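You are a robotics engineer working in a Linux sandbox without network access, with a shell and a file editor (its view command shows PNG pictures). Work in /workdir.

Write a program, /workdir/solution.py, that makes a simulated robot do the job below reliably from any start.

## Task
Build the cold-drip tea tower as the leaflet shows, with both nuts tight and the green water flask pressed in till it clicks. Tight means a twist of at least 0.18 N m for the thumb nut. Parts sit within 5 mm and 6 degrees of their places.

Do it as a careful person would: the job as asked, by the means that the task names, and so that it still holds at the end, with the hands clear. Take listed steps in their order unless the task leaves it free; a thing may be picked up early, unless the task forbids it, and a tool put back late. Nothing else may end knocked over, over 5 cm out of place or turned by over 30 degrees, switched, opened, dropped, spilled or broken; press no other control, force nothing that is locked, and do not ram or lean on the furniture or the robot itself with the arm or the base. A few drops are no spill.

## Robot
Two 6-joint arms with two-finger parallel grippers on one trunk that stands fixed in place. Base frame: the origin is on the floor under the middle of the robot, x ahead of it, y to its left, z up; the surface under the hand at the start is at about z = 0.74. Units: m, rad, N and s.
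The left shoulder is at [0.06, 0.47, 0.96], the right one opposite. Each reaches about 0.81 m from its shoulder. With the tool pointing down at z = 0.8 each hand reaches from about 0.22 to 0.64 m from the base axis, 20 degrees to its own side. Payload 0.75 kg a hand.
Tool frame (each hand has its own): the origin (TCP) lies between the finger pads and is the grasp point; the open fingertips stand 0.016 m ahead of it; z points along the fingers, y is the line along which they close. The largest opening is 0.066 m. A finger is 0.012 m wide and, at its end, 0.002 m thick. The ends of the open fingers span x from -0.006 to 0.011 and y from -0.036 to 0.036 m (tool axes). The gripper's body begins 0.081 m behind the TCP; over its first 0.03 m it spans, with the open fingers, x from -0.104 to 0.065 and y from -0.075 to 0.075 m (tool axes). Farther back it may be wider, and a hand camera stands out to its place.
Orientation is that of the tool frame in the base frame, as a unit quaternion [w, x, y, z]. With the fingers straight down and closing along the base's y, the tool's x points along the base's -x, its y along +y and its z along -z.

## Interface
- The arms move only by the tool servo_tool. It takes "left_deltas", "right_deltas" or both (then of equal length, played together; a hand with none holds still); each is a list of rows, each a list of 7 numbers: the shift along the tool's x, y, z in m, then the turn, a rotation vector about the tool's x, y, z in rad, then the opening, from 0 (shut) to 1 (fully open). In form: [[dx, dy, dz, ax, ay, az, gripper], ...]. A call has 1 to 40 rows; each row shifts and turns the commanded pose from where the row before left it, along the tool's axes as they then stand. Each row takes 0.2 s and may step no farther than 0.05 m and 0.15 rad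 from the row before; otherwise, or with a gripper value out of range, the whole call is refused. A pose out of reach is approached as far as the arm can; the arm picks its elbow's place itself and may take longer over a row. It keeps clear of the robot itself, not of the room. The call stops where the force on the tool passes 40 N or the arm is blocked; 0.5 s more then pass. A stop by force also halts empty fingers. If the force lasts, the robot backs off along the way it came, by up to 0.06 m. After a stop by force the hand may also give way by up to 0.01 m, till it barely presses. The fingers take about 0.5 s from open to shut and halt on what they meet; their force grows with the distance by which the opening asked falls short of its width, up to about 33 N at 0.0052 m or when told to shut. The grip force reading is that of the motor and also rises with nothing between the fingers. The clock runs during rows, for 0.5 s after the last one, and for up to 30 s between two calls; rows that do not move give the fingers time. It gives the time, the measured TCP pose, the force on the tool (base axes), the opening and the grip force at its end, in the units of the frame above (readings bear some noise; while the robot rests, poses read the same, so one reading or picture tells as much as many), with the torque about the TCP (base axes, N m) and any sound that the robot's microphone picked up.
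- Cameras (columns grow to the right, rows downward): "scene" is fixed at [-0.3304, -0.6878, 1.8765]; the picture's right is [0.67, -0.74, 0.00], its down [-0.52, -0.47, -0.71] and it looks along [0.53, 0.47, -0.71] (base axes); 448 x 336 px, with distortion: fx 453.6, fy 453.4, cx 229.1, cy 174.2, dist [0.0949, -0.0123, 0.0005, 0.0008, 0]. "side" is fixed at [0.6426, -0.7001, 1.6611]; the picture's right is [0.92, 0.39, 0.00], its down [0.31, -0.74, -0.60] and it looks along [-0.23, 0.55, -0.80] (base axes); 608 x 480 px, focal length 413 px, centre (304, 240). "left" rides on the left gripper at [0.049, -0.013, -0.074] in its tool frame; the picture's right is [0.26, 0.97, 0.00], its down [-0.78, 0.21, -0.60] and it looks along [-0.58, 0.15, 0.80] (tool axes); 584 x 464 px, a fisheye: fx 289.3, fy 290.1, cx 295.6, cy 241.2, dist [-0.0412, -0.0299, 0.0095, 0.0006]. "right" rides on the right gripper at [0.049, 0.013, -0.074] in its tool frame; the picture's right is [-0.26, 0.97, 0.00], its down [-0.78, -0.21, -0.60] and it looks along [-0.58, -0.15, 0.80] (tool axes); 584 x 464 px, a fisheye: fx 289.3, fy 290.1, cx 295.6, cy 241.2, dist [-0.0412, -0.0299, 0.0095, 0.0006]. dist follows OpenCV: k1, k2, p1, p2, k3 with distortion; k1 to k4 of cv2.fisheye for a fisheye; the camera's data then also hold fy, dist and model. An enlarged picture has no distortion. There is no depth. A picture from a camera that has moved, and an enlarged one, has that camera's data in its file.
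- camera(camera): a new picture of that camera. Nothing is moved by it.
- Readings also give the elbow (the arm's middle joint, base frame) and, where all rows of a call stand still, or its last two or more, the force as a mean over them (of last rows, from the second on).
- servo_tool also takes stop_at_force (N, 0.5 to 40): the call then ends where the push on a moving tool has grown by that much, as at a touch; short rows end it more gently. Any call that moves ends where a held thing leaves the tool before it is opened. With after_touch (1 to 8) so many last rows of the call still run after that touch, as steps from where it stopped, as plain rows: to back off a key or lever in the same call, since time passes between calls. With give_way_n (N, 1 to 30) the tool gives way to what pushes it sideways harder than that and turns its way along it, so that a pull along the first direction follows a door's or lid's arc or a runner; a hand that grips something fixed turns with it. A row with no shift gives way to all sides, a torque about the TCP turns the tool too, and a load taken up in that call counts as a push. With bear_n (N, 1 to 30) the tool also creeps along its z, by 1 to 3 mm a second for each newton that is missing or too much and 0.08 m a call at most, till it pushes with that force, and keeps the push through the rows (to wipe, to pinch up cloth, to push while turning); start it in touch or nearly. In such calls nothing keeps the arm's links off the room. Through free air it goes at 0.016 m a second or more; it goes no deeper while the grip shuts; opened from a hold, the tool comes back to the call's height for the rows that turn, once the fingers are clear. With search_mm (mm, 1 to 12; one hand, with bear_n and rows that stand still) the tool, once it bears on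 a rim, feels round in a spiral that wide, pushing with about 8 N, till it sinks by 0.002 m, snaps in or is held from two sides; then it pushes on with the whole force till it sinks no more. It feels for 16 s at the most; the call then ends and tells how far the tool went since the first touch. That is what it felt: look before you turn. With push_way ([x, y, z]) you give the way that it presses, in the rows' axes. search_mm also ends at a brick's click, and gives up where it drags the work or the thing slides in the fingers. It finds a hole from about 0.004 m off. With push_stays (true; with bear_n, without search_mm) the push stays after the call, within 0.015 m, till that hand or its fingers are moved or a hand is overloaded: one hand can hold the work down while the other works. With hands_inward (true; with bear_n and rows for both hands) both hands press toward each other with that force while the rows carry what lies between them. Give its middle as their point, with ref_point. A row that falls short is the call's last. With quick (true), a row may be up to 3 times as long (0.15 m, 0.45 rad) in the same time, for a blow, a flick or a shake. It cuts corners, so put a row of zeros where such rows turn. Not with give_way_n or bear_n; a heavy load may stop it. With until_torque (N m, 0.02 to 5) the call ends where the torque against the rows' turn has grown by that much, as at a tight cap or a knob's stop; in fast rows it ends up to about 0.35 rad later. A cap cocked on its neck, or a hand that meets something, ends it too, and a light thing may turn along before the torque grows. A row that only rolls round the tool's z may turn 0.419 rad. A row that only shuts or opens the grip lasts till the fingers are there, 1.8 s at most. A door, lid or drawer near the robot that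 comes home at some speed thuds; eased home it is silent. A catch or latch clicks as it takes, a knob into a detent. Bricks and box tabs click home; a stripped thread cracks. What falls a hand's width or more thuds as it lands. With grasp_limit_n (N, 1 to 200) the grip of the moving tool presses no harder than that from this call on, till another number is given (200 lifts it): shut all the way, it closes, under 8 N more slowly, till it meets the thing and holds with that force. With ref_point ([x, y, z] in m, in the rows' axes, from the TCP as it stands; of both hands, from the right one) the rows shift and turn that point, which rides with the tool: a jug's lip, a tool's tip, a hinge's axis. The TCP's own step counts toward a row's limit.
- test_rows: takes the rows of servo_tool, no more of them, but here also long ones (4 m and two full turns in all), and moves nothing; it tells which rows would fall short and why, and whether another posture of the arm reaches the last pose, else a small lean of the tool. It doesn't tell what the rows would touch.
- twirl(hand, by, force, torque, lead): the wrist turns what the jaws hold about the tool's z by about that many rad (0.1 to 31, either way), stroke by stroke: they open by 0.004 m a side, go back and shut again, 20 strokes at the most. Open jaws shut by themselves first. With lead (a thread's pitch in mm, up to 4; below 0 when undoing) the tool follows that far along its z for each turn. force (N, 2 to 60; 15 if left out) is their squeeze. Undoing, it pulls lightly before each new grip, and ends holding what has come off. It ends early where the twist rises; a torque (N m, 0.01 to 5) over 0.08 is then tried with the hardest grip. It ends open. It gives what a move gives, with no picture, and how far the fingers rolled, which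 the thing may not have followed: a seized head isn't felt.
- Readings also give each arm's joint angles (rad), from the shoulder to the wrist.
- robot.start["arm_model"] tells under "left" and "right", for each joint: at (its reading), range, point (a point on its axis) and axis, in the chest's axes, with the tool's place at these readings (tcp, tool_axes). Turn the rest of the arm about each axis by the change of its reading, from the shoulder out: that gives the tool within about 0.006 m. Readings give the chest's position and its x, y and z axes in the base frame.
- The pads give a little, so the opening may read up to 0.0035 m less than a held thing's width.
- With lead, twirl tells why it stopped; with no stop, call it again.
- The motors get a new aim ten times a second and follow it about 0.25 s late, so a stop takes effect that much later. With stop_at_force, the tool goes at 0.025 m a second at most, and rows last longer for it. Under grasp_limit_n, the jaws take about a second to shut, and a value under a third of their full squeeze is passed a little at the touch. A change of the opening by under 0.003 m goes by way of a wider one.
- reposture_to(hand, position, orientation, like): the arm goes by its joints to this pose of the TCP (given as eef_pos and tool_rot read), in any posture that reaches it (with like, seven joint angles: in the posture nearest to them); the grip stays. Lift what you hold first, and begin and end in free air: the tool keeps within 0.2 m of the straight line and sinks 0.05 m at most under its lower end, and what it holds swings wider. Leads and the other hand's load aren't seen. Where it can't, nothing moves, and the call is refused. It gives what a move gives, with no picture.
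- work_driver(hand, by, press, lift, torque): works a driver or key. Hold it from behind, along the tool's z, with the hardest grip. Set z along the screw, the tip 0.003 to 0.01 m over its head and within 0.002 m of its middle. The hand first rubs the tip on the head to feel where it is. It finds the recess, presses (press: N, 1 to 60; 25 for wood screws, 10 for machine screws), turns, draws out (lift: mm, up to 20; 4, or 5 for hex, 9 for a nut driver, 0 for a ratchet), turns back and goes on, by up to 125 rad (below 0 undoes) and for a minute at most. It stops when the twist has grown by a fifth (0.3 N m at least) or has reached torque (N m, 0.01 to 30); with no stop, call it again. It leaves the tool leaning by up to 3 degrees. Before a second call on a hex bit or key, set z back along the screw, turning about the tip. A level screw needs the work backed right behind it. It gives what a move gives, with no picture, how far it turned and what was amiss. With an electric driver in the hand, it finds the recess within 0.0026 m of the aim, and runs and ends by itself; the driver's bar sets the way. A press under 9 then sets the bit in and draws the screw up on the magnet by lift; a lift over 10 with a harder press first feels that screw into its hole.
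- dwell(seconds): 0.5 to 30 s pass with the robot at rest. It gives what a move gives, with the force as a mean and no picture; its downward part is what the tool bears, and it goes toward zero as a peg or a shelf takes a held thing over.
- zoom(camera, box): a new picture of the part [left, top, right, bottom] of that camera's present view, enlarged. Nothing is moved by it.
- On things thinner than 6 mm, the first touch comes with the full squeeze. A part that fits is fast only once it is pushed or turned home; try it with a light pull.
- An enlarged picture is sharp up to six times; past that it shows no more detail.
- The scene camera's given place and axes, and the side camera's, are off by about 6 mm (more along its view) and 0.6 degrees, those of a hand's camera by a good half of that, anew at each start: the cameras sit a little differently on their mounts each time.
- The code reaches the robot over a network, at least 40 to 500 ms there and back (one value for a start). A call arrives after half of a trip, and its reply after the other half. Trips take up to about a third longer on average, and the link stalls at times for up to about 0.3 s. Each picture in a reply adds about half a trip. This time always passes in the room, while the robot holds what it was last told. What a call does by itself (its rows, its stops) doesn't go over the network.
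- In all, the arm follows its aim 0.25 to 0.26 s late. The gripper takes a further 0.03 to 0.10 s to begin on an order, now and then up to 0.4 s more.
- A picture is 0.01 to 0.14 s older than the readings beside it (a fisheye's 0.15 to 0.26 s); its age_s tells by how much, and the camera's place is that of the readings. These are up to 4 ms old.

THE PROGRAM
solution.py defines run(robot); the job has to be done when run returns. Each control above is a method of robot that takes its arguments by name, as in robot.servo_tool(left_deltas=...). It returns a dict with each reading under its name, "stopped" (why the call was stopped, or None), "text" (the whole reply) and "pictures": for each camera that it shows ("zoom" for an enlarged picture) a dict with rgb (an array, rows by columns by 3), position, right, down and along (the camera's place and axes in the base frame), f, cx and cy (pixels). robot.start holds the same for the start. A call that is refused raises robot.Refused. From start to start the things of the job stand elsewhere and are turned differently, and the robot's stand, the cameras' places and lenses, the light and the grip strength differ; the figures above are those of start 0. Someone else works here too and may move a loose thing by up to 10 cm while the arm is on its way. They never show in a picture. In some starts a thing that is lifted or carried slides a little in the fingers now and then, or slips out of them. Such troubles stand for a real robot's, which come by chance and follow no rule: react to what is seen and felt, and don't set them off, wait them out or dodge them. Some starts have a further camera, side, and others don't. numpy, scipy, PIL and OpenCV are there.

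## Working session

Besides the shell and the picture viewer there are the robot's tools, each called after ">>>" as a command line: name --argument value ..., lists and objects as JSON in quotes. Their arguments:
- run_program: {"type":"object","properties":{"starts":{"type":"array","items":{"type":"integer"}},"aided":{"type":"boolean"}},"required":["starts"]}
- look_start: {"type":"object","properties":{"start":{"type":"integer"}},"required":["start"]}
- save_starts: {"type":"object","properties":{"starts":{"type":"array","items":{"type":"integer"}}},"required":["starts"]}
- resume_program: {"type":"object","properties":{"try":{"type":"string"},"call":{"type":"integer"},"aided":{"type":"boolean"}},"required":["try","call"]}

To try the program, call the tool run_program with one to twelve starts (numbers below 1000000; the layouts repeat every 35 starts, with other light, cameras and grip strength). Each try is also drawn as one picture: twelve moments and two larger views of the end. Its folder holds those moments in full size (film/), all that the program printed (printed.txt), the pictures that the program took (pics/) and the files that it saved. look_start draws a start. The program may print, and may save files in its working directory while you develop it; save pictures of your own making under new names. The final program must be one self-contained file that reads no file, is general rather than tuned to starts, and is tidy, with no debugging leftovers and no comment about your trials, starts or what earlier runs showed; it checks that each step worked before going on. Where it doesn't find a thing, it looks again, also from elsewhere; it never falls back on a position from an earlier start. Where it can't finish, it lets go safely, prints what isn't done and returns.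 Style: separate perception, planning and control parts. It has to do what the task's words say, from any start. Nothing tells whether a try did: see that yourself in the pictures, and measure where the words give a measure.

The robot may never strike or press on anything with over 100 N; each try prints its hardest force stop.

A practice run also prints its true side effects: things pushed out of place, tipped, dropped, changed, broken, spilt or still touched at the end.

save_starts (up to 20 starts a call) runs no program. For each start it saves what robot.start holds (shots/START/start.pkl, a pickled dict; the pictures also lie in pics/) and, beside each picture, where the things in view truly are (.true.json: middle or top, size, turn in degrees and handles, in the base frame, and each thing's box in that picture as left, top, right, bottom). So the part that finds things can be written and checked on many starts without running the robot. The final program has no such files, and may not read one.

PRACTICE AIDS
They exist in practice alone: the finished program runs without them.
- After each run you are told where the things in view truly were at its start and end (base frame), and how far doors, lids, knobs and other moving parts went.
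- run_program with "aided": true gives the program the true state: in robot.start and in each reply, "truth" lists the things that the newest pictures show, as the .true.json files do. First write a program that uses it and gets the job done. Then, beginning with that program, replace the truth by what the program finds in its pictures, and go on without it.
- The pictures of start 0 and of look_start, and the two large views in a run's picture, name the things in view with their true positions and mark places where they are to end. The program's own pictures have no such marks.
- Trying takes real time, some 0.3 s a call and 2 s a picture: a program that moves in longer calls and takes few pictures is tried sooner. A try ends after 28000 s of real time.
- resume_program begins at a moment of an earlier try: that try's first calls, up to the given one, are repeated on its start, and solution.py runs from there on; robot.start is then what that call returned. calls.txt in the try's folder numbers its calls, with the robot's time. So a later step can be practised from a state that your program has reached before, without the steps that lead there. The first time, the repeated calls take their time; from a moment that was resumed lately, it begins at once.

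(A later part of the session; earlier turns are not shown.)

```bash
cd /workdir; ls; wc -l src/*; cat p q; grep -n "landmarks\|def take_stock\|def persist\|Refused" src/*.py
```

```text
dev
lg
p
pics
q
runs
shots
solution.py
src
start0
   231 src/10_geometry.py
   260 src/15_shapes.py
   168 src/20_parts.py
   249 src/30_camera.py
   286 src/35_edges.py
   237 src/40_scene.py
   564 src/50_plan.py
   255 src/60_control.py
   163 src/65_hands.py
   447 src/70_job.py
  2860 total
#!/bin/sh
rm -f /tmp/a.png; sh /workdir/dev/build.sh
OMP_NUM_THREADS=1 OPENBLAS_NUM_THREADS=1 PYTHONPATH=$PYTHONPATH:/workdir/dev exec python "$@"
#!/bin/sh
OMP_NUM_THREADS=1 OPENBLAS_NUM_THREADS=1 PYTHONPATH=$PYTHONPATH:/workdir/dev exec python "$@"
src/30_camera.py:246:        self.landmarks = points[by_track(agree * 1.0) >= 4]
src/40_scene.py:90:    def take_stock(self, views):
src/40_scene.py:97:        self.furniture[-1] = self._leaflet(self.calibration.landmarks)
src/40_scene.py:220:    def _leaflet(landmarks):
src/40_scene.py:221:        """A block behind the leaning plane on which most of the high landmarks lie."""
src/40_scene.py:222:        points = landmarks[(np.abs(landmarks - [0.8, 0.1, 0.92]) < [0.25, 0.6, 0.13]).all(1)]
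src/60_control.py:133:        except self.robot.Refused as refusal:
src/70_job.py:335:    def take_stock(self):
src/70_job.py:365:    def persist(self, task, *arguments):
```

```bash
cd /workdir; sed -n 110,249p src/30_camera.py; sed -n 60,237p src/40_scene.py
```

```text
            corners = within(self.frame, carry(piece.frame, piece.solid.corners))
            local = np.linspace(corners[:, None], corners[None], 12).reshape(-1, 3)
            local = local[local[:, 2] > 0.3 * length(local)]
            if len(local) > 2:
                cv2.fillConvexPoly(free, cv2.convexHull(self.pixels_of(local).astype(np.int32)), 0)
        return cv2.erode(free, np.ones((2 * border + 1,) * 2, np.uint8))


# ======================================================================================
# Perception: self-calibration of the arms
# ======================================================================================

class Calibration:
    """Finds both arms' errors from what their cameras see of the still room."""

    def __init__(self, chains):
        self.chains = list(chains)
        self.width = len(Chain.ERROR_SPREAD)
        self.mean = np.zeros(self.width * len(self.chains))
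        self.information = np.diag(np.tile(Chain.ERROR_SPREAD ** -2, len(self.chains)))

    def values(self):
        return np.concatenate([chain.errors for chain in self.chains])

    def shift(self, step, views):
        for chain, part in zip(self.chains, step.reshape(-1, self.width)):
            chain.errors = chain.errors + part
        for view in views:
            view.station.update()

    def jacobian(self, station):
        """Twist of a camera for a change of each error of both arms."""
        result = np.zeros((6, len(self.mean)))
        first = self.chains.index(station.chain) * self.width
        result[:, first:first + self.width] = station.chain.camera_jacobian(station.q)
        return result

    def solve(self, views):
        """Calibrates; returns the least number of agreeing sightings that an arm has."""
        found = [self._features(view) for view in views]
        owner = np.concatenate([np.full(len(at), i) for i, (at, _) in enumerate(found)])
        rays = np.vstack([view.bearings(at) for view, (at, _) in zip(views, found)])
        pairs = self._matches([descriptors for _, descriptors in found])
        pairs = self._fit_pairs(views, owner, rays, pairs)
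        seen = owner[self._fit_tracks(views, owner, rays, pairs)]
        return min(sum(views[i].station.chain is chain for i in seen) for chain in self.chains)

    @staticmethod
    def _features(view):
        grey = (np.sqrt(cv2.cvtColor(view.rgb, cv2.COLOR_RGB2GRAY) / 255) * 255).astype(np.uint8)
        sift = cv2.SIFT_create(1200, 3, 0.012, 10, 1.3, enable_precise_upscale=True)
        keys, descriptors = sift.detectAndCompute(grey, view.free_pixels(16))
        if len(keys) < 2:
            return np.zeros((2, 2)), np.zeros((2, 128), np.float32)
        descriptors = np.sqrt(descriptors / (descriptors.sum(1, keepdims=True) + 1e-6))
        return np.array([key.pt for key in keys]), descriptors

    @staticmethod
    def _matches(descriptors):
        first = np.cumsum([0] + [len(d) for d in descriptors])
        pairs = []
        for i, j in itertools.combinations(range(len(descriptors)), 2):
            alike = descriptors[i] @ descriptors[j].T
            rows, best = np.arange(len(alike)), alike.argmax(1)
            top = alike[rows, best]
            mutual = alike.max(0)[best] == top
            alike[rows, best] = 0
            good = mutual & (1 - top < 0.6 * (1 - alike.max(1)))
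            if good.sum() >= 15:
                pairs.append(np.c_[first[i] + rows[good], first[j] + best[good]])
        return np.vstack(pairs) if pairs else np.zeros((0, 2), int)

    def _state(self, views):
        poses = np.array([view.frame for view in views])
        return poses[:, :3, 3], poses[:, :3, :3], np.array([self.jacobian(v.station) for v in views])

    def _fit_pairs(self, views, owner, rays, pairs):
        """Makes the two rays of each match meet; returns the matches for which they do."""
        i, j = owner[pairs.T]
        for tolerance in np.geomspace(0.1, 0.002, 22):
            places, axes, slopes = self._state(views)
            a, b = np.einsum("nij,nj->ni", axes[owner], rays)[pairs.T]
            line = places[j] - places[i]
            across_a, across_b, normal = np.cross(line, a), np.cross(line, b), np.cross(a, b)
            norm = np.hypot(length(across_a), length(across_b)) + 1e-3
            miss = (line * normal).sum(1) / norm
            by_line = normal - (miss / norm)[:, None] * (np.cross(a, across_a) + np.cross(b, across_b))
            rows = (np.einsum("nk,nkp->np", np.c_[-by_line, np.cross(across_b, a)], slopes[i])
                    + np.einsum("nk,nkp->np", np.c_[by_line, np.cross(b, across_a)], slopes[j]))
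            rows /= norm[:, None]
            weighted = rows.T / (tolerance ** 2 + miss ** 2) / 4
            pull = weighted @ miss + self.information @ (self.values() - self.mean)
            self.shift(-np.linalg.solve(weighted @ rows + self.information, pull), views)
        return pairs[np.abs(miss) < 0.004]

    def _fit_tracks(self, views, owner, rays, pairs):
        """Bundle adjustment; returns the features that agree with the result."""
        graph = sparse.coo_matrix((np.ones(len(pairs)), pairs.T), (len(rays),) * 2)
        label = connected_components(graph, directed=False)[1]
        used = np.flatnonzero(np.bincount(label)[label] >= 3)
        if len(used) < 30:
            return used
        track = np.unique(label[used], return_inverse=True)[1]
        gather = sparse.csr_matrix((np.ones(len(used)), (track, np.arange(len(used)))))
        owner, rays = owner[used], rays[used]

        def by_track(terms):
            return (gather @ terms.reshape(len(used), -1)).reshape(-1, *terms.shape[1:])

        places, axes, _ = self._state(views)
        ray = np.einsum("nij,nj->ni", axes[owner], rays)
        across = np.eye(3) * 1.000001 - ray[:, :, None] * ray[:, None]
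        points = np.linalg.solve(by_track(across), by_track(across @ places[owner, :, None]))[..., 0]
        for tolerance in np.r_[np.geomspace(0.006, 0.0015, 8), [0.0015] * 4]:
            places, axes, slopes = self._state(views)
            sight = points[track] - places[owner]
            way = unit(sight)
            miss = way - np.einsum("nij,nj->ni", axes[owner], rays)
            weight = (length(sight) > 0.08) / (0.003 * (1 + (length(miss) / tolerance) ** 2 / 2))
            by_point = (np.eye(3) - way[:, :, None] * way[:, None]) / length(sight)[:, None, None]
            by_camera = np.concatenate([-by_point, np.cross(np.eye(3), way[:, None])], 2)
            by_error = weight[:, None, None] * by_camera @ slopes[owner]
            by_point, weighted = weight[:, None, None] * by_point, weight[:, None] * miss
            spread = np.linalg.inv(by_track(by_point @ by_point) + np.eye(3))
            coupling = by_track(by_point @ by_error)
            point_pull = by_track(by_point @ weighted[..., None])
            flat, reduced = by_error.reshape(-1, len(self.mean)), spread @ coupling
            information = (self.information + flat.T @ flat
                           - np.einsum("nip,niq->pq", coupling, reduced))
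            pull = (self.information @ (self.values() - self.mean) + flat.T @ weighted.ravel()
                    - np.einsum("nip,ni->p", reduced, point_pull[..., 0]))
            step = -np.linalg.solve(information, pull)
            points -= (spread @ point_pull)[..., 0] + reduced @ step
            self.shift(step, views)
        self.mean, self.information = self.values(), information
        agree = length(miss) < 0.004
        self.landmarks = points[by_track(agree * 1.0) >= 4]
        return used[agree]


    `built` gives the pose in which each part of the tower belongs, the plinth first.
    """

    def __init__(self, chains):
        self.calibration = Calibration(chains)
        self.things, self.built, self.tower_shows, self.mat = [], {}, True, None
        self.furniture = [Placed(PLATFORM, pose()), *(Placed(SHOULDER, pose(chain.shoulder)) for chain in chains),
                          Placed(box((200, 1000), (-800, 800), (700, 840)), pose())]

    def all_of(self, kind):
        return [thing for thing in self.things if thing.kind is kind]

    def missing(self):
        return [kind for kind, count in STOCK.items() for _ in range(count - len(self.all_of(kind)))]

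    def loose(self, *kinds):
        return [thing for thing in self.things if thing.kind in kinds and thing not in self.built]

    def on_mat(self, thing, margin=0.0):
        return self.mat.distance(carry(thing.frame, thing.solid.skin)).max() < -margin

    def forget(self, thing):
        self.things.remove(thing)
        self.built.pop(thing, None)

    def straighten(self):
        """Takes the tower, which sways a little under a hand, to stand straight again."""
        for thing, frame in self.built.items():
            thing.frame = frame

    def take_stock(self, views):
        """Calibrates the arms and finds the parts, both from the same views."""
        self.calibration.solve(views)
        for _ in range(2):
            if self.missing() and self.search(views, *TABLE_AREA):
                spreads = dict.fromkeys(self.things, ON_TABLE)
                Fit(self.things, views, self.things, spreads, self.calibration).solve(2 * MM)
        self.furniture[-1] = self._leaflet(self.calibration.landmarks)
        self.mat = Overview(views, *WORK_AREA).mat()

    def search(self, views, low, high, fallen=False):
        """Looks for the missing parts in an area of the table; returns those it finds."""
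        overview, found = Overview(views, low, high), []
        scores = {guess: score for kind in dict.fromkeys(self.missing())
                  for rest in (kind.rests if fallen else [kind.rest])
                  for score, guess in overview.candidates(kind, rest, 3 * STOCK[kind])
                  if score > (0.1 if fallen else 0.15)}
        guesses = sorted(scores, key=scores.get, reverse=True)
        while guesses := [guess for guess in guesses if guess.kind in self.missing()
                          and not any(overlap(guess, other) for other in self.things)]:
            rivals = [guess for guess in guesses if guess is guesses[0]
                      or fallen and guess.kind is guesses[0].kind and overlap(guess, guesses[0])]
            rivals += [swivelled(rival, k * np.pi / 4) for rival in rivals for k in range(1, 8)
                       if rival.kind is NUT and abs(rival.frame[2, 2]) < 0.9]
            shares = [self.refit(rival, best_views(rival, views, 6)) for rival in rivals]
            if max(shares) > (SHOWS_FROM_AFAR if scores[guesses[0]] > 0.15 else SHOWS):
                found.append(rivals[np.argmax(shares)])
                self.things.append(found[-1])
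            guesses = [guess for guess in guesses if guess not in rivals]
        return found

    def review(self, views, low, high):
        """Looks in an area of the table for the missing parts, and for those that have moved."""
        near = [thing for thing in self.loose(*STOCK) if (low < thing.middle[:2]).all() and (thing.middle[:2] < high).all()]
        unseen = [thing for thing in near if not self.confirm(thing, best_views(thing, views, 6))]
        for thing in unseen:
            self.forget(thing)
        self.search(views, low, high, fallen=True)
        for thing in unseen:
            if thing.kind in self.missing() and not any(overlap(thing, other) for other in self.things):
                self.things.append(thing)

    def refit(self, thing, views):
        """Measures a loose part anew; tells how well it shows."""
        laid_out = np.allclose(thing.frame[2], raised(thing.kind.rest, TABLE_Z)[2], atol=0.003)
        spread, before = ON_TABLE if laid_out else FALLEN, thing.frame
        Fit([thing], views, self.things, {thing: spread}).solve(2.5 * MM, 1 * MM)
        share = Fit([thing], views, self.things, {thing: spread, **play_of(views)}).solve(1 * MM).support(thing)
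        thing.spin_like(before)
        self.find_knob(thing, views)
        end_play(views)
        return share

    def find_knob(self, thing, views, most=np.pi):
        """Turns the dripper, which is round but for its dark knob, till that fits the pictures."""
        def evidence(angle):
            frame = spun(thing.frame, angle)
            outlines = outlines_of([Thing(KNOB, frame)], views, [Thing(DRIPPER, frame), *others])
            return 3 * np.cos(angle) + sum(
                (outline.support() - 0.4) @ (0.5 + 2 * outline.tangents[:, 1] ** 2)
                + np.tanh(outline.darkness() - 0.2).sum() for outline in outlines)

        if thing.kind is DRIPPER:
            others, best = [other for other in self.things if other is not thing], 0
            for angles in (np.arange(-most, most, 0.03), np.linspace(-0.02, 0.02, 5)):
                best = max(best + angles, key=evidence)
            thing.frame = spun(thing.frame, best)

    def confirm(self, thing, views):
        """Tells whether a loose part is about where it was; if so, it is measured anew."""
        before = thing.frame
        if self.refit(thing, views) < SHOWS:
            thing.frame = before
        return thing.frame is not before

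    def follow_tower(self, views, plinths=()):
        """Measures anew where the tower stands, for it slides when it is pushed.

        It is sought where it was, and with its plinth in each of the further poses given.
        """
        tower, best = list(self.built), (TOWER_SHOWS, self.built)
        was = self.built[tower[0]]
        for plinth in [was, *plinths]:
            plinth = spun(plinth, np.pi * (plinth[:3, 0] @ was[:3, 0] < 0))
            for thing in tower:
                thing.frame = plinth @ inverse(was) @ self.built[thing]
            spreads = {tower[0]: (4 if plinths else 1) * SLID, **play_of(views)}
            outlines = Fit(tower, views, self.things, spreads, stacked=True).solve(2.5 * MM, 0.7 * MM).outlines
            share = np.concatenate([[0], *(outline.support() for outline in outlines)]).mean()
            best = max(best, (share, {thing: thing.frame for thing in tower}), key=lambda found: found[0])
            end_play(views)
        self.tower_shows, self.built = best[0] > TOWER_SHOWS, best[1]
        self.straighten()

    def find_tower(self, views):
        place = self.all_of(PLINTH)[0].middle[:2]
        guesses = Overview(views, place - 0.25, place + 0.25).candidates(PLINTH, PLINTH.rest, 5)
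        self.follow_tower(views, [guess.frame for _, guess in guesses])

    def measure_at_tower(self, thing, views, pivot):
        """Measures a part at the tower against what is built; tells how well it shows."""
        whole = [view for view in views if view.fisheye is not None]
        self.follow_tower(whole)
        self.track(thing, whole, pivot)
        others = [other for other in self.built if other is not thing]
        spreads = {thing: IN_HAND, **dict.fromkeys(others[1:], ON_TOWER), **play_of(views)}
        share = Fit([thing] + others, views, self.things, spreads).solve(1.5 * MM).support(thing)
        thing.face(pivot[:3, 1])
        self.find_knob(thing, views, 0.6)
        return share

    def track(self, thing, views, pivot):
        """Finds a part again that may have slid or swung about the y axis of `pivot`."""
        expected, best = thing.frame, (-1, None)
        swing = min(8 * MM / length(carry(expected, thing.solid.skin) - pivot[:3, 3]).max(), 0.15)
        droops = np.outer([0, 1, -1, 2, -2, 3, -3], [0, 0, 0, 0, swing, 0])
        slides = np.random.default_rng(0).normal(0, [5 * MM, MM, 5 * MM, swing / 3, swing, swing / 3], (24, 6))
        for attempt, slip in enumerate([*droops, *slides]):
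            origin = best[1] if attempt >= len(droops) and attempt % 2 else expected
            thing.frame = pivot @ nudged(pose(), slip) @ inverse(pivot) @ origin
            Fit([thing], views, self.things, {thing: 2 * IN_HAND}).solve(3 * MM, 1 * MM)
            fit = Fit([thing], views, self.things, {thing: IN_HAND, **play_of(views)}).solve(0.8 * MM, 0.5 * MM)
            best = max(best, (fit.support(thing), thing.frame), key=lambda found: found[0])
            end_play(views)
            if best[0] > 0.75 - 0.009 * attempt:
                break
        thing.frame = best[1]
        thing.face(pivot[:3, 1])

    @staticmethod
    def _leaflet(landmarks):
        """A block behind the leaning plane on which most of the high landmarks lie."""
        points = landmarks[(np.abs(landmarks - [0.8, 0.1, 0.92]) < [0.25, 0.6, 0.13]).all(1)]
        if len(points) < 20:
            return Placed(box((680, 1000), (-150, 500), (740, 1040)), pose())
        trios = points[np.random.default_rng(0).integers(len(points), size=(200, 3))]
        normals = unit(np.cross(trios[:, 1] - trios[:, 0], trios[:, 2] - trios[:, 0]))
        close = np.abs(((points - trios[:, :1]) * normals[:, None]).sum(2)) < 4 * MM
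        points = points[close[(close.sum(1) * (length(normals) > 0.9)).argmax()]]
        normal = np.linalg.svd(points - points.mean(0), full_matrices=False)[2][2]
        normal *= np.sign(normal[0])
        across = unit(np.cross(UP, normal))
        frame = pose(points.mean(0), np.c_[normal, across, np.cross(normal, across)])
        local = within(frame, points) / MM
        return Placed(box((-2, 150), (local[:, 1].min() - 25, local[:, 1].max() + 25),
                          (-300, local[:, 2].max() + 25)), frame)
```

```bash
cd /workdir; cat src/60_control.py; sed -n 290,447p src/70_job.py; cat dev/build.sh
```

```text
# ======================================================================================
# Control: one arm
# ======================================================================================

class Arm:
    """Moves one arm by its readings.

    The joints are soft and stick: each one sags, and moves only once its command has gained
    a `lead` as large as its friction. Fine moves allow for that and are corrected one by one.
    The shoulder's sag and friction grow with each metre by which the wrist is held out.
    """

    FRICTION, SHOULDER_FRICTION = np.array([2.4, 4.8, 7.6, 2.6, 3.5, 3.1]) * 1e-3, 0.034
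    SAG, SHOULDER_SAG = np.array([0, -4, 5, 0, 2, 0]) * 1e-3, 0.064
    TRUSTED = np.array([0.6, 0.85, 0.6, 0.6, 0.6, 0.6])  # share of the friction that a reversal allows for
    STRAIGHT_WRIST = 0.15

    def __init__(self, robot, side):
        self.robot, self.side = robot, side
        self.signs = np.array([-1, 1, 1, -1, 1, -1]) if side == "left" else np.ones(6)
        start, picture = robot.start, robot.start["pictures"][side]
        self.command = self._pose_read(start)
        axes = Rotation.from_matrix(np.c_[picture["right"], picture["down"], picture["along"]]).as_matrix()
        mount = pose((0.0485, -0.0129 * SIDES[side], -0.074), self.command[:3, :3].T @ axes)
        self.chain = Chain(side, (0.06, 0.47 * SIDES[side], 0.96), mount)
        self.extra_sag, self.lead = np.zeros(6), np.zeros(6)
        self.partner, self.adrift, self.heard = None, True, ""
        self.opening, self.held, self.grip, self.held_gap = 1.0, None, None, 0.0
        self._read(start)

    # ---- readings

    def _pose_read(self, reply):
        rotation = Rotation.from_quat(np.roll(reply[f"{self.side}_tool_rot"], -1))
        return pose(reply[f"{self.side}_eef_pos"], rotation.as_matrix())

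    def _read(self, reply):
        """Takes a reply's readings; the tool's position refines the rounded joint angles."""
        q = np.delete(reply[f"{self.side}_joint angles"], 2) * self.signs
        weights = np.repeat([6.0, 0.6], 3)
        slopes = self.chain.jacobian(q) * weights[:, None]
        miss = difference(self._pose_read(reply), self.chain.motor_pose(q)) * weights
        self.q = q + np.linalg.solve(slopes.T @ slopes + np.eye(6), slopes.T @ miss)
        self.gap = reply[f"{self.side}_finger_gap"]
        self.force = np.array(reply.get(f"{self.side}_mean force", reply[f"{self.side}_force"]))
        self.moment = np.array(reply[f"{self.side}_moment"])
        self.heard += "".join(line for line in reply["text"].splitlines() if line.startswith("heard"))
        if self.held:
            self.held.frame = self.tool @ self.grip

    def _check(self, reply):
        """Takes in a reply for both arms; a stop or a lost part is a setback."""
        trouble = reply["stopped"] or ""
        for arm in (self, self.partner):
            arm._read(reply)
        if trouble or "out of reach" in reply["text"]:
            self.command, self.lead = self.chain.motor_pose(self.q), self._stuck(self._sag(self.q), self.q)
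            self.adrift = self.partner.adrift = True
        for arm in (self, self.partner):
            if arm.held and (arm.gap < 0.6 * arm.held_gap or f"{arm.side} hand): the held thing left" in trouble):
                lost, arm.held = arm.held, None
                raise Lost(lost, "slipped out of the fingers")
        if trouble:
            raise Setback(trouble)

    def hold(self, thing):
        """From now on the thing, as it stands, moves with the tool."""
        self.held, self.grip, self.held_gap = thing, inverse(self.tool) @ thing.frame, self.gap

    @property
    def load(self):
        return Placed(self.held.solid, self.grip) if self.held else None

    @property
    def tool(self):
        return self.chain.tool(self.q)

    @property
    def state(self):
        return self.chain, self.q, self.gap

    def look(self):
        picture = self.robot.camera(camera=self.side)["pictures"][self.side]
        return View(picture, Station(self.state, self.partner.state))

    def look_closely(self, spots):
        """A whole picture and, if it shows the spots, an enlarged one of them."""
        view = self.look()
        pixels = view.project(spots)
        pixels = pixels[view.shows(pixels, 30)]
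        if not len(pixels):
            return [view]
        area = np.r_[pixels.min(0) - 20, pixels.max(0) + 20].astype(int).tolist()
        picture = self.robot.zoom(camera=self.side, box=area)["pictures"]["zoom"]
        return [view, View(picture, view.station)]

    # ---- commands

    def _held_out(self, q):
        return np.eye(6)[1] * length((self.chain.links(q)[0][3] - self.chain.shoulder)[:2])

    def _friction(self, q):
        return self.FRICTION + self.SHOULDER_FRICTION * self._held_out(q)

    def _sag(self, q):
        return self.SAG + self.SHOULDER_SAG * self._held_out(q) + self.extra_sag

    def _stuck(self, lead, q):
        return np.clip(lead, -self._friction(q), self._friction(q))

    def send(self, poses, pace=0.03, rest=0, **options):
        """Leads the command through these poses, at most `pace` a row, and then rests."""
        aims = self.chain.motor_joints(np.array([self.command, *poses]), self.q[4] < 0)
        rows, changes = [], np.nan_to_num(wrap(np.diff(aims, axis=0)))
        for goal, change, q in zip(poses, changes, self.q + changes.cumsum(0)):
            axes, way = self.command[:3, :3], goal[:3, 3] - self.command[:3, 3]
            swing = turn_of(axes.T @ goal[:3, :3])
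            count = int(max(length(way) / pace, length(swing) / min(0.14, 5 * pace))) + 1
            rows += [[*way @ axes @ turn(swing * k / count) / count, *swing / count, self.opening]
                     for k in range(count)]
            self.command, self.lead = goal, self._stuck(self.lead + change, q)
        rows = np.array(rows + [[0] * 6 + [self.opening]] * rest, float).round(7).tolist()
        for first in range(0, len(rows), 40):
            self._check(self.robot.servo_tool(**{f"{self.side}_deltas": rows[first:first + 40]}, **options))

    def _reposture(self, q):
        goal = self.chain.motor_pose(q)
        orientation = np.roll(Rotation.from_matrix(goal[:3, :3]).as_quat(), 1)
        try:
            reply = self.robot.reposture_to(
                hand=self.side, position=goal[:3, 3].tolist(), orientation=orientation.tolist(),
                like=np.insert(q * self.signs, 2, 0).tolist())
        except self.robot.Refused as refusal:
            raise NoWay(f"the {self.side} arm can't change its posture: {refusal}") from None
        self.command, self.adrift = goal, False
        self._check(reply)

    def travel(self, path, pace=0.04, rest=0):
        """Goes through the postures by the joints; a straight wrist is passed by reposturing."""
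        if self.adrift:
            self._reposture(self.q - self._sag(self.q))
        aims = []
        for start, end in itertools.pairwise([self.q, *path]):
            stops = [self.chain.motor_pose(q) for q in np.linspace(start, end, 9)]
            twists = np.array([difference(b, a) for a, b in itertools.pairwise(stops)])
            count = 8.3 * max(length(twists[:, :3]).max() / pace,
                              length(twists[:, 3:]).max() / min(0.14, 5 * pace))
            aims += [q + self._friction(q) * np.tanh((end - start) / 0.01) - self._sag(q)
                     for q in np.linspace(start, end, int(count) + 2)[1:]]
        poses, previous, skipped = [], self.q, False
        for q in np.clip(aims, JOINT_LOW + JOINT_MARGIN / 2, JOINT_HIGH - JOINT_MARGIN / 2):
            if abs(q[4]) < self.STRAIGHT_WRIST:
                skipped = True
                continue
            if skipped or q[4] * previous[4] < 0:
                self.send(poses, pace)
                self._reposture(q)
                poses = []
            else:
                poses.append(self.chain.motor_pose(q))
            previous, skipped = q, False
        self.send(poses, pace, rest)
        if np.abs(wrap(self.q - previous)).max() > 0.2:
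            raise Setback(f"the {self.side} arm didn't get to where it was sent")
        self.extra_sag += np.repeat([0.5, 0.2], 3) * np.clip(
            wrap(self.q - previous) + self.lead - self._sag(self.q), -0.02, 0.02)

    def set_gap(self, gap, force=200):
        self.opening = float(np.clip(gap / FULL_GAP, 0, 1))
        self.send([], rest=1, grasp_limit_n=force)

    # ---- fine moves

    @property
    def borne(self):
        """The upward force on the tool, judged by its moment about the shoulder."""
        lever = self.tool[:3, 3] - self.chain.shoulder
        return self.force[2] - lever[2] * (self.force[:2] @ lever[:2]) / (lever[:2] @ lever[:2])

    def miss(self, goal, point):
        """The shift of a point of the tool, and the turn, that are left to the goal."""
        return difference(goal @ pose(point), self.tool @ pose(point))

    def _order(self, wanted, point):
        """The twist of the command that should give this twist of a point of the tool.

        Turns of the command are followed coarsely, so it only shifts if that will do.
        """
        midway = self.q + np.linalg.solve(self.chain.jacobian(self.q, point), wanted) / 2
        to_joints = np.linalg.inv(self.chain.jacobian(midway, point))
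        to_tool = self.chain.jacobian(midway + self.chain.zero_errors(), point)
        friction = self.TRUSTED * self._friction(self.q)
        low, high = np.minimum(self.lead, -friction), np.maximum(self.lead, friction)
        for turning in (wanted[3:].any(), True):
            order = wanted.copy()
            for _ in range(60):
                lead = self.lead + to_joints @ order
                short = wanted - to_tool @ (lead - np.clip(lead, low, high))
                order += 0.6 * np.repeat([1, turning], 3) * short
            if length(short[3:]) < 0.016:
                break
        return order, lead

    def nudge(self, shift, swing=(0, 0, 0), point=(0, 0, 0), pace=0.015, rest=0):
        """Shifts a point of the tool and turns the tool about it; returns how far it went.

        Before a turn, the joints that reverse are given their lead, so that all start together.
        """
        q, start, base = self.q, carry(self.tool, point), self.chain.base()[:3, :3]
        wanted = np.r_[shift @ base, swing @ base]
        order, lead = self._order(wanted, point)
        reversing = length(wanted[3:]) > 0.03 and length((order - wanted)[:3]) > 4 * MM
        self.send([nudged(self.command @ pose(point), twist) @ inverse(pose(point))
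                   for twist in [order - wanted] * int(reversing) + [order]], pace, rest)
        if length(shift) < 10 * MM:
            moved, friction = self.q - q, self._friction(self.q)
            lead = np.clip(lead - moved, -1.3 * friction, 1.3 * friction)
            self.lead = lead + 0.5 * (np.abs(moved) > 0.002) * (np.sign(moved) * friction - lead)
        return carry(self.tool, point) - start

    def rise(self, height, rest=0):
        """Lifts the tool straight up, by that much even if it was pressing on something."""
        top = self.tool[2, 3] + height
        self.nudge(UP * 3 * MM)
        for _ in range(3):
            if top - self.tool[2, 3] > 4 * MM:
                self.nudge(UP * (top - self.tool[2, 3]), rest=rest)

    def unload(self):
        """Takes the weight of the arm off what it bears on."""
        for least in (2.5, 5, 5):
            if self.borne > least:
                self.nudge(UP * min(self.borne - 1, 30) * 0.8 * MM)

    def lower(self, goal, point, tolerance=np.inf, turn_tolerance=np.inf, stride=8 * MM, push=3.5):
        """Brings a point of the tool down to where it is at the goal, keeping it plumb above.

        It sinks only while it is about within the tolerances of the plumb line and of the
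        goal's turn, and stops where it bears on something with `push`. Returns the height
        that is left.
        """
        ahead = 0
        for attempt in range(16 + int(4 * abs(self.miss(goal, point)[2]) / stride)):
            miss = self.miss(goal, point)
            aside, left, turned = length(miss[:2]), -miss[2], length(miss[3:])
            easing = 1 + attempt / 16
            askew = turned > turn_tolerance * easing
            if left < 1.2 * MM and aside < tolerance * easing and not askew:
                break
            if ahead > 12 * MM + 1.5 * MM * push or self.borne > push + 2 * (ahead < MM):
                break
            sink = min(left, stride) * (left > 1.2 * MM and aside < 2 * tolerance * easing + left / 8)
            went = self.nudge(np.r_[miss[:2] * (aside > tolerance / 2), -sink], miss[3:] * askew, point)
            ahead = 0 if -went[2] > max(0.6 * sink, 1.2 * MM) else ahead + sink + went[2]
        return -self.miss(goal, point)[2]
        return twist


# ======================================================================================
# Job: the whole tower
# ======================================================================================

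SURVEY = (
    (0.36, 0.40, 1.00, 0.2, -0.2, 0.6), (0.52, 0.35, 1.01, -0.3, -0.2, 0.5),
    (0.51, 0.50, 1.05, -0.7, 0, 0.8), (0.52, 0.49, 1.05, -1.3, -0.2, -0.1),
    (0.52, 0.22, 0.96, -1.5, -0.1, 0.6), (0.48, 0.15, 0.97, -1.5, 0.9, 0.2),
    (0.54, 0.04, 0.97, -0.2, 0.6, 0.6), (0.46, 0.03, 1.00, -0.4, 0.7, -0.9),
    (0.39, 0.13, 0.96, -1.6, -0.2, -0.8), (0.46, 0.18, 0.99, 0.7, -0.6, 0.9),
    (0.31, 0.21, 1.03, -0.4, 1.0, 0.5), (0.49, 0.47, 1.01, -0.6, 0.9, -0.7))
ALL_ROUND = np.arange(5) * 2 * np.pi / 5


class Job:
    """Works through the steps; after a setback it frees the hands, looks again and goes on."""

    PATIENCE = 12

    def __init__(self, robot):
        self.hands = Hands(robot)
        self.scene, self.planner = self.hands.scene, self.hands.planner
        self.surveys = self.done = 0
        self.move = self.lost = None

    # ---- looking

    def survey(self):
        """Pictures of the whole table from both hands, from other places each time."""
        views, random = [], np.random.default_rng(self.surveys)
        stops = SURVEY + random.normal(0, [0.015, 0.04, 0, 0.4, 0.15, 0.4], np.shape(SURVEY)) * (self.surveys > 0)
        self.surveys += 1
        for side, arm in self.hands.arms.items():
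            self.hands.park(arm.partner)
            clearance, mirror = Clearance(arm.chain, arm.gap, self.planner.obstacles()), SIDES[side]
            for x, y, z, azimuth, tilt, roll in stops:
                q = arm.chain.motor_joints(pose((x, mirror * y, z), aimed(mirror * azimuth, tilt, mirror * roll)))
                if strain(q) < np.inf and clearance.at(q) > 20 * MM:
                    self.hands.move(arm, q)
                    views.append(arm.look())
        return views

    def take_stock(self):
        while self.scene.missing() and self.surveys < 3:
            self.scene.take_stock(self.survey())
        if not self.scene.all_of(PLINTH):
            self.look_for(PLINTH)
        self.scene.built = {plinth: plinth.frame for plinth in self.scene.all_of(PLINTH)}

    def look_for(self, kind):
        for _ in range(3):
            self.scene.review(self.survey(), *TABLE_AREA)
            if self.scene.loose(kind):
                return
        raise Stuck(f"the {kind.name} is nowhere to be seen")

    def look_round(self, place):
        """Looks for missing parts near a place on the table."""
        spots = circle(0.1, TABLE_Z + 20 * MM, 0.03, place)[0]
        views = [arm.look() for arm in self.hands.go_round(spots, ALL_ROUND, 1.05)]
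        self.scene.review(views, place - 0.25, place + 0.25)

    def look_for_tower(self):
        spots = np.vstack([circle(0.14, thing.middle[2], 0.1, thing.middle[:2])[0] for thing in self.scene.built])
        self.scene.find_tower([arm.look() for arm in self.hands.go_round(thinned(spots, 0.08), ALL_ROUND, 0.9)])
        if not self.scene.tower_shows:
            self.scene.find_tower(self.survey())
        if not self.scene.tower_shows:
            raise Setback("the tower is nowhere to be seen")

    # ---- setbacks

    def persist(self, task, *arguments):
        for _ in range(self.PATIENCE):
            try:
                self.recover()
                return task(*arguments)
            except Setback as setback:
                print(f"Setback: {setback}")
                if isinstance(setback, Lost):
                    self.lost = setback.thing
                elif self.move:
                    self.planner.shun(self.move.take)
        raise Stuck("too many setbacks")

    def recover(self):
        self.scene.straighten()
        if self.move:
            self.hands.break_off(self.move)
            self.move = None
        if not self.scene.tower_shows:
            self.look_for_tower()
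        if self.lost:
            lost, self.lost = self.lost, None
            self.scene.forget(lost)
            self.look_round(lost.middle[:2])

    # ---- building

    def make(self, move, step=None):
        self.move = move
        if move.how == "tow":
            self.hands.tow(move.thing, move.take, move.put)
        else:
            self.hands.take(move.thing, move.take)
            if move.how == "set down":
                self.hands.set_down(move.thing, move.put)
            else:
                fitting = {TEA_BALL: Dropping, FLASK: Pressing}.get(step.kind, Fitting)
                fitting(self.hands, step, move.thing, move.put).run()
        self.move = None

    def clear_site(self):
        """Fetches the parts that could not be reached past the tower later."""
        for thing in dict.fromkeys(self.planner.hemmed_in()):
            if move := self.planner.aside(thing):
                self.make(move)

    def do(self, step):
        for _ in range(self.PATIENCE):
            if len(self.scene.built) > self.done + 1:
                break
            if not self.scene.loose(step.kind):
                self.look_for(step.kind)
            self.make(self.planner.next_move(step), step)
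        else:
            raise Setback(f"the {step.kind.name} gets no nearer to its seat")
        if step.kind is NUT:
            screwing = Screwing(self.hands, step, list(self.scene.built)[-1])
            self.move = Move(0, "turn", screwing.thing, screwing.stance, screwing.stance)
            screwing.run()
            self.move = None

    def clear_hands(self):
        for arm in self.hands.arms.values():
            self.hands.move(arm, PARKED)

    def run(self):
        try:
            self.persist(self.take_stock)
            self.persist(self.clear_site)
            for step in STEPS[self.done:]:
                self.persist(self.do, step)
                self.done += 1
        except Stuck as reason:
            print(f"Giving up: {reason}")
        self.lost, self.scene.tower_shows = None, True
        with contextlib.suppress(Stuck):
            self.persist(self.clear_hands)
        left = [step.kind.name for step in STEPS[self.done:]]
        print("Not done: " + ", ".join(left) if left else "The tower is built.")


def run(robot):
    Job(robot).run()
cd /workdir; cat src/[1-8]*.py > dev/sol.py
```

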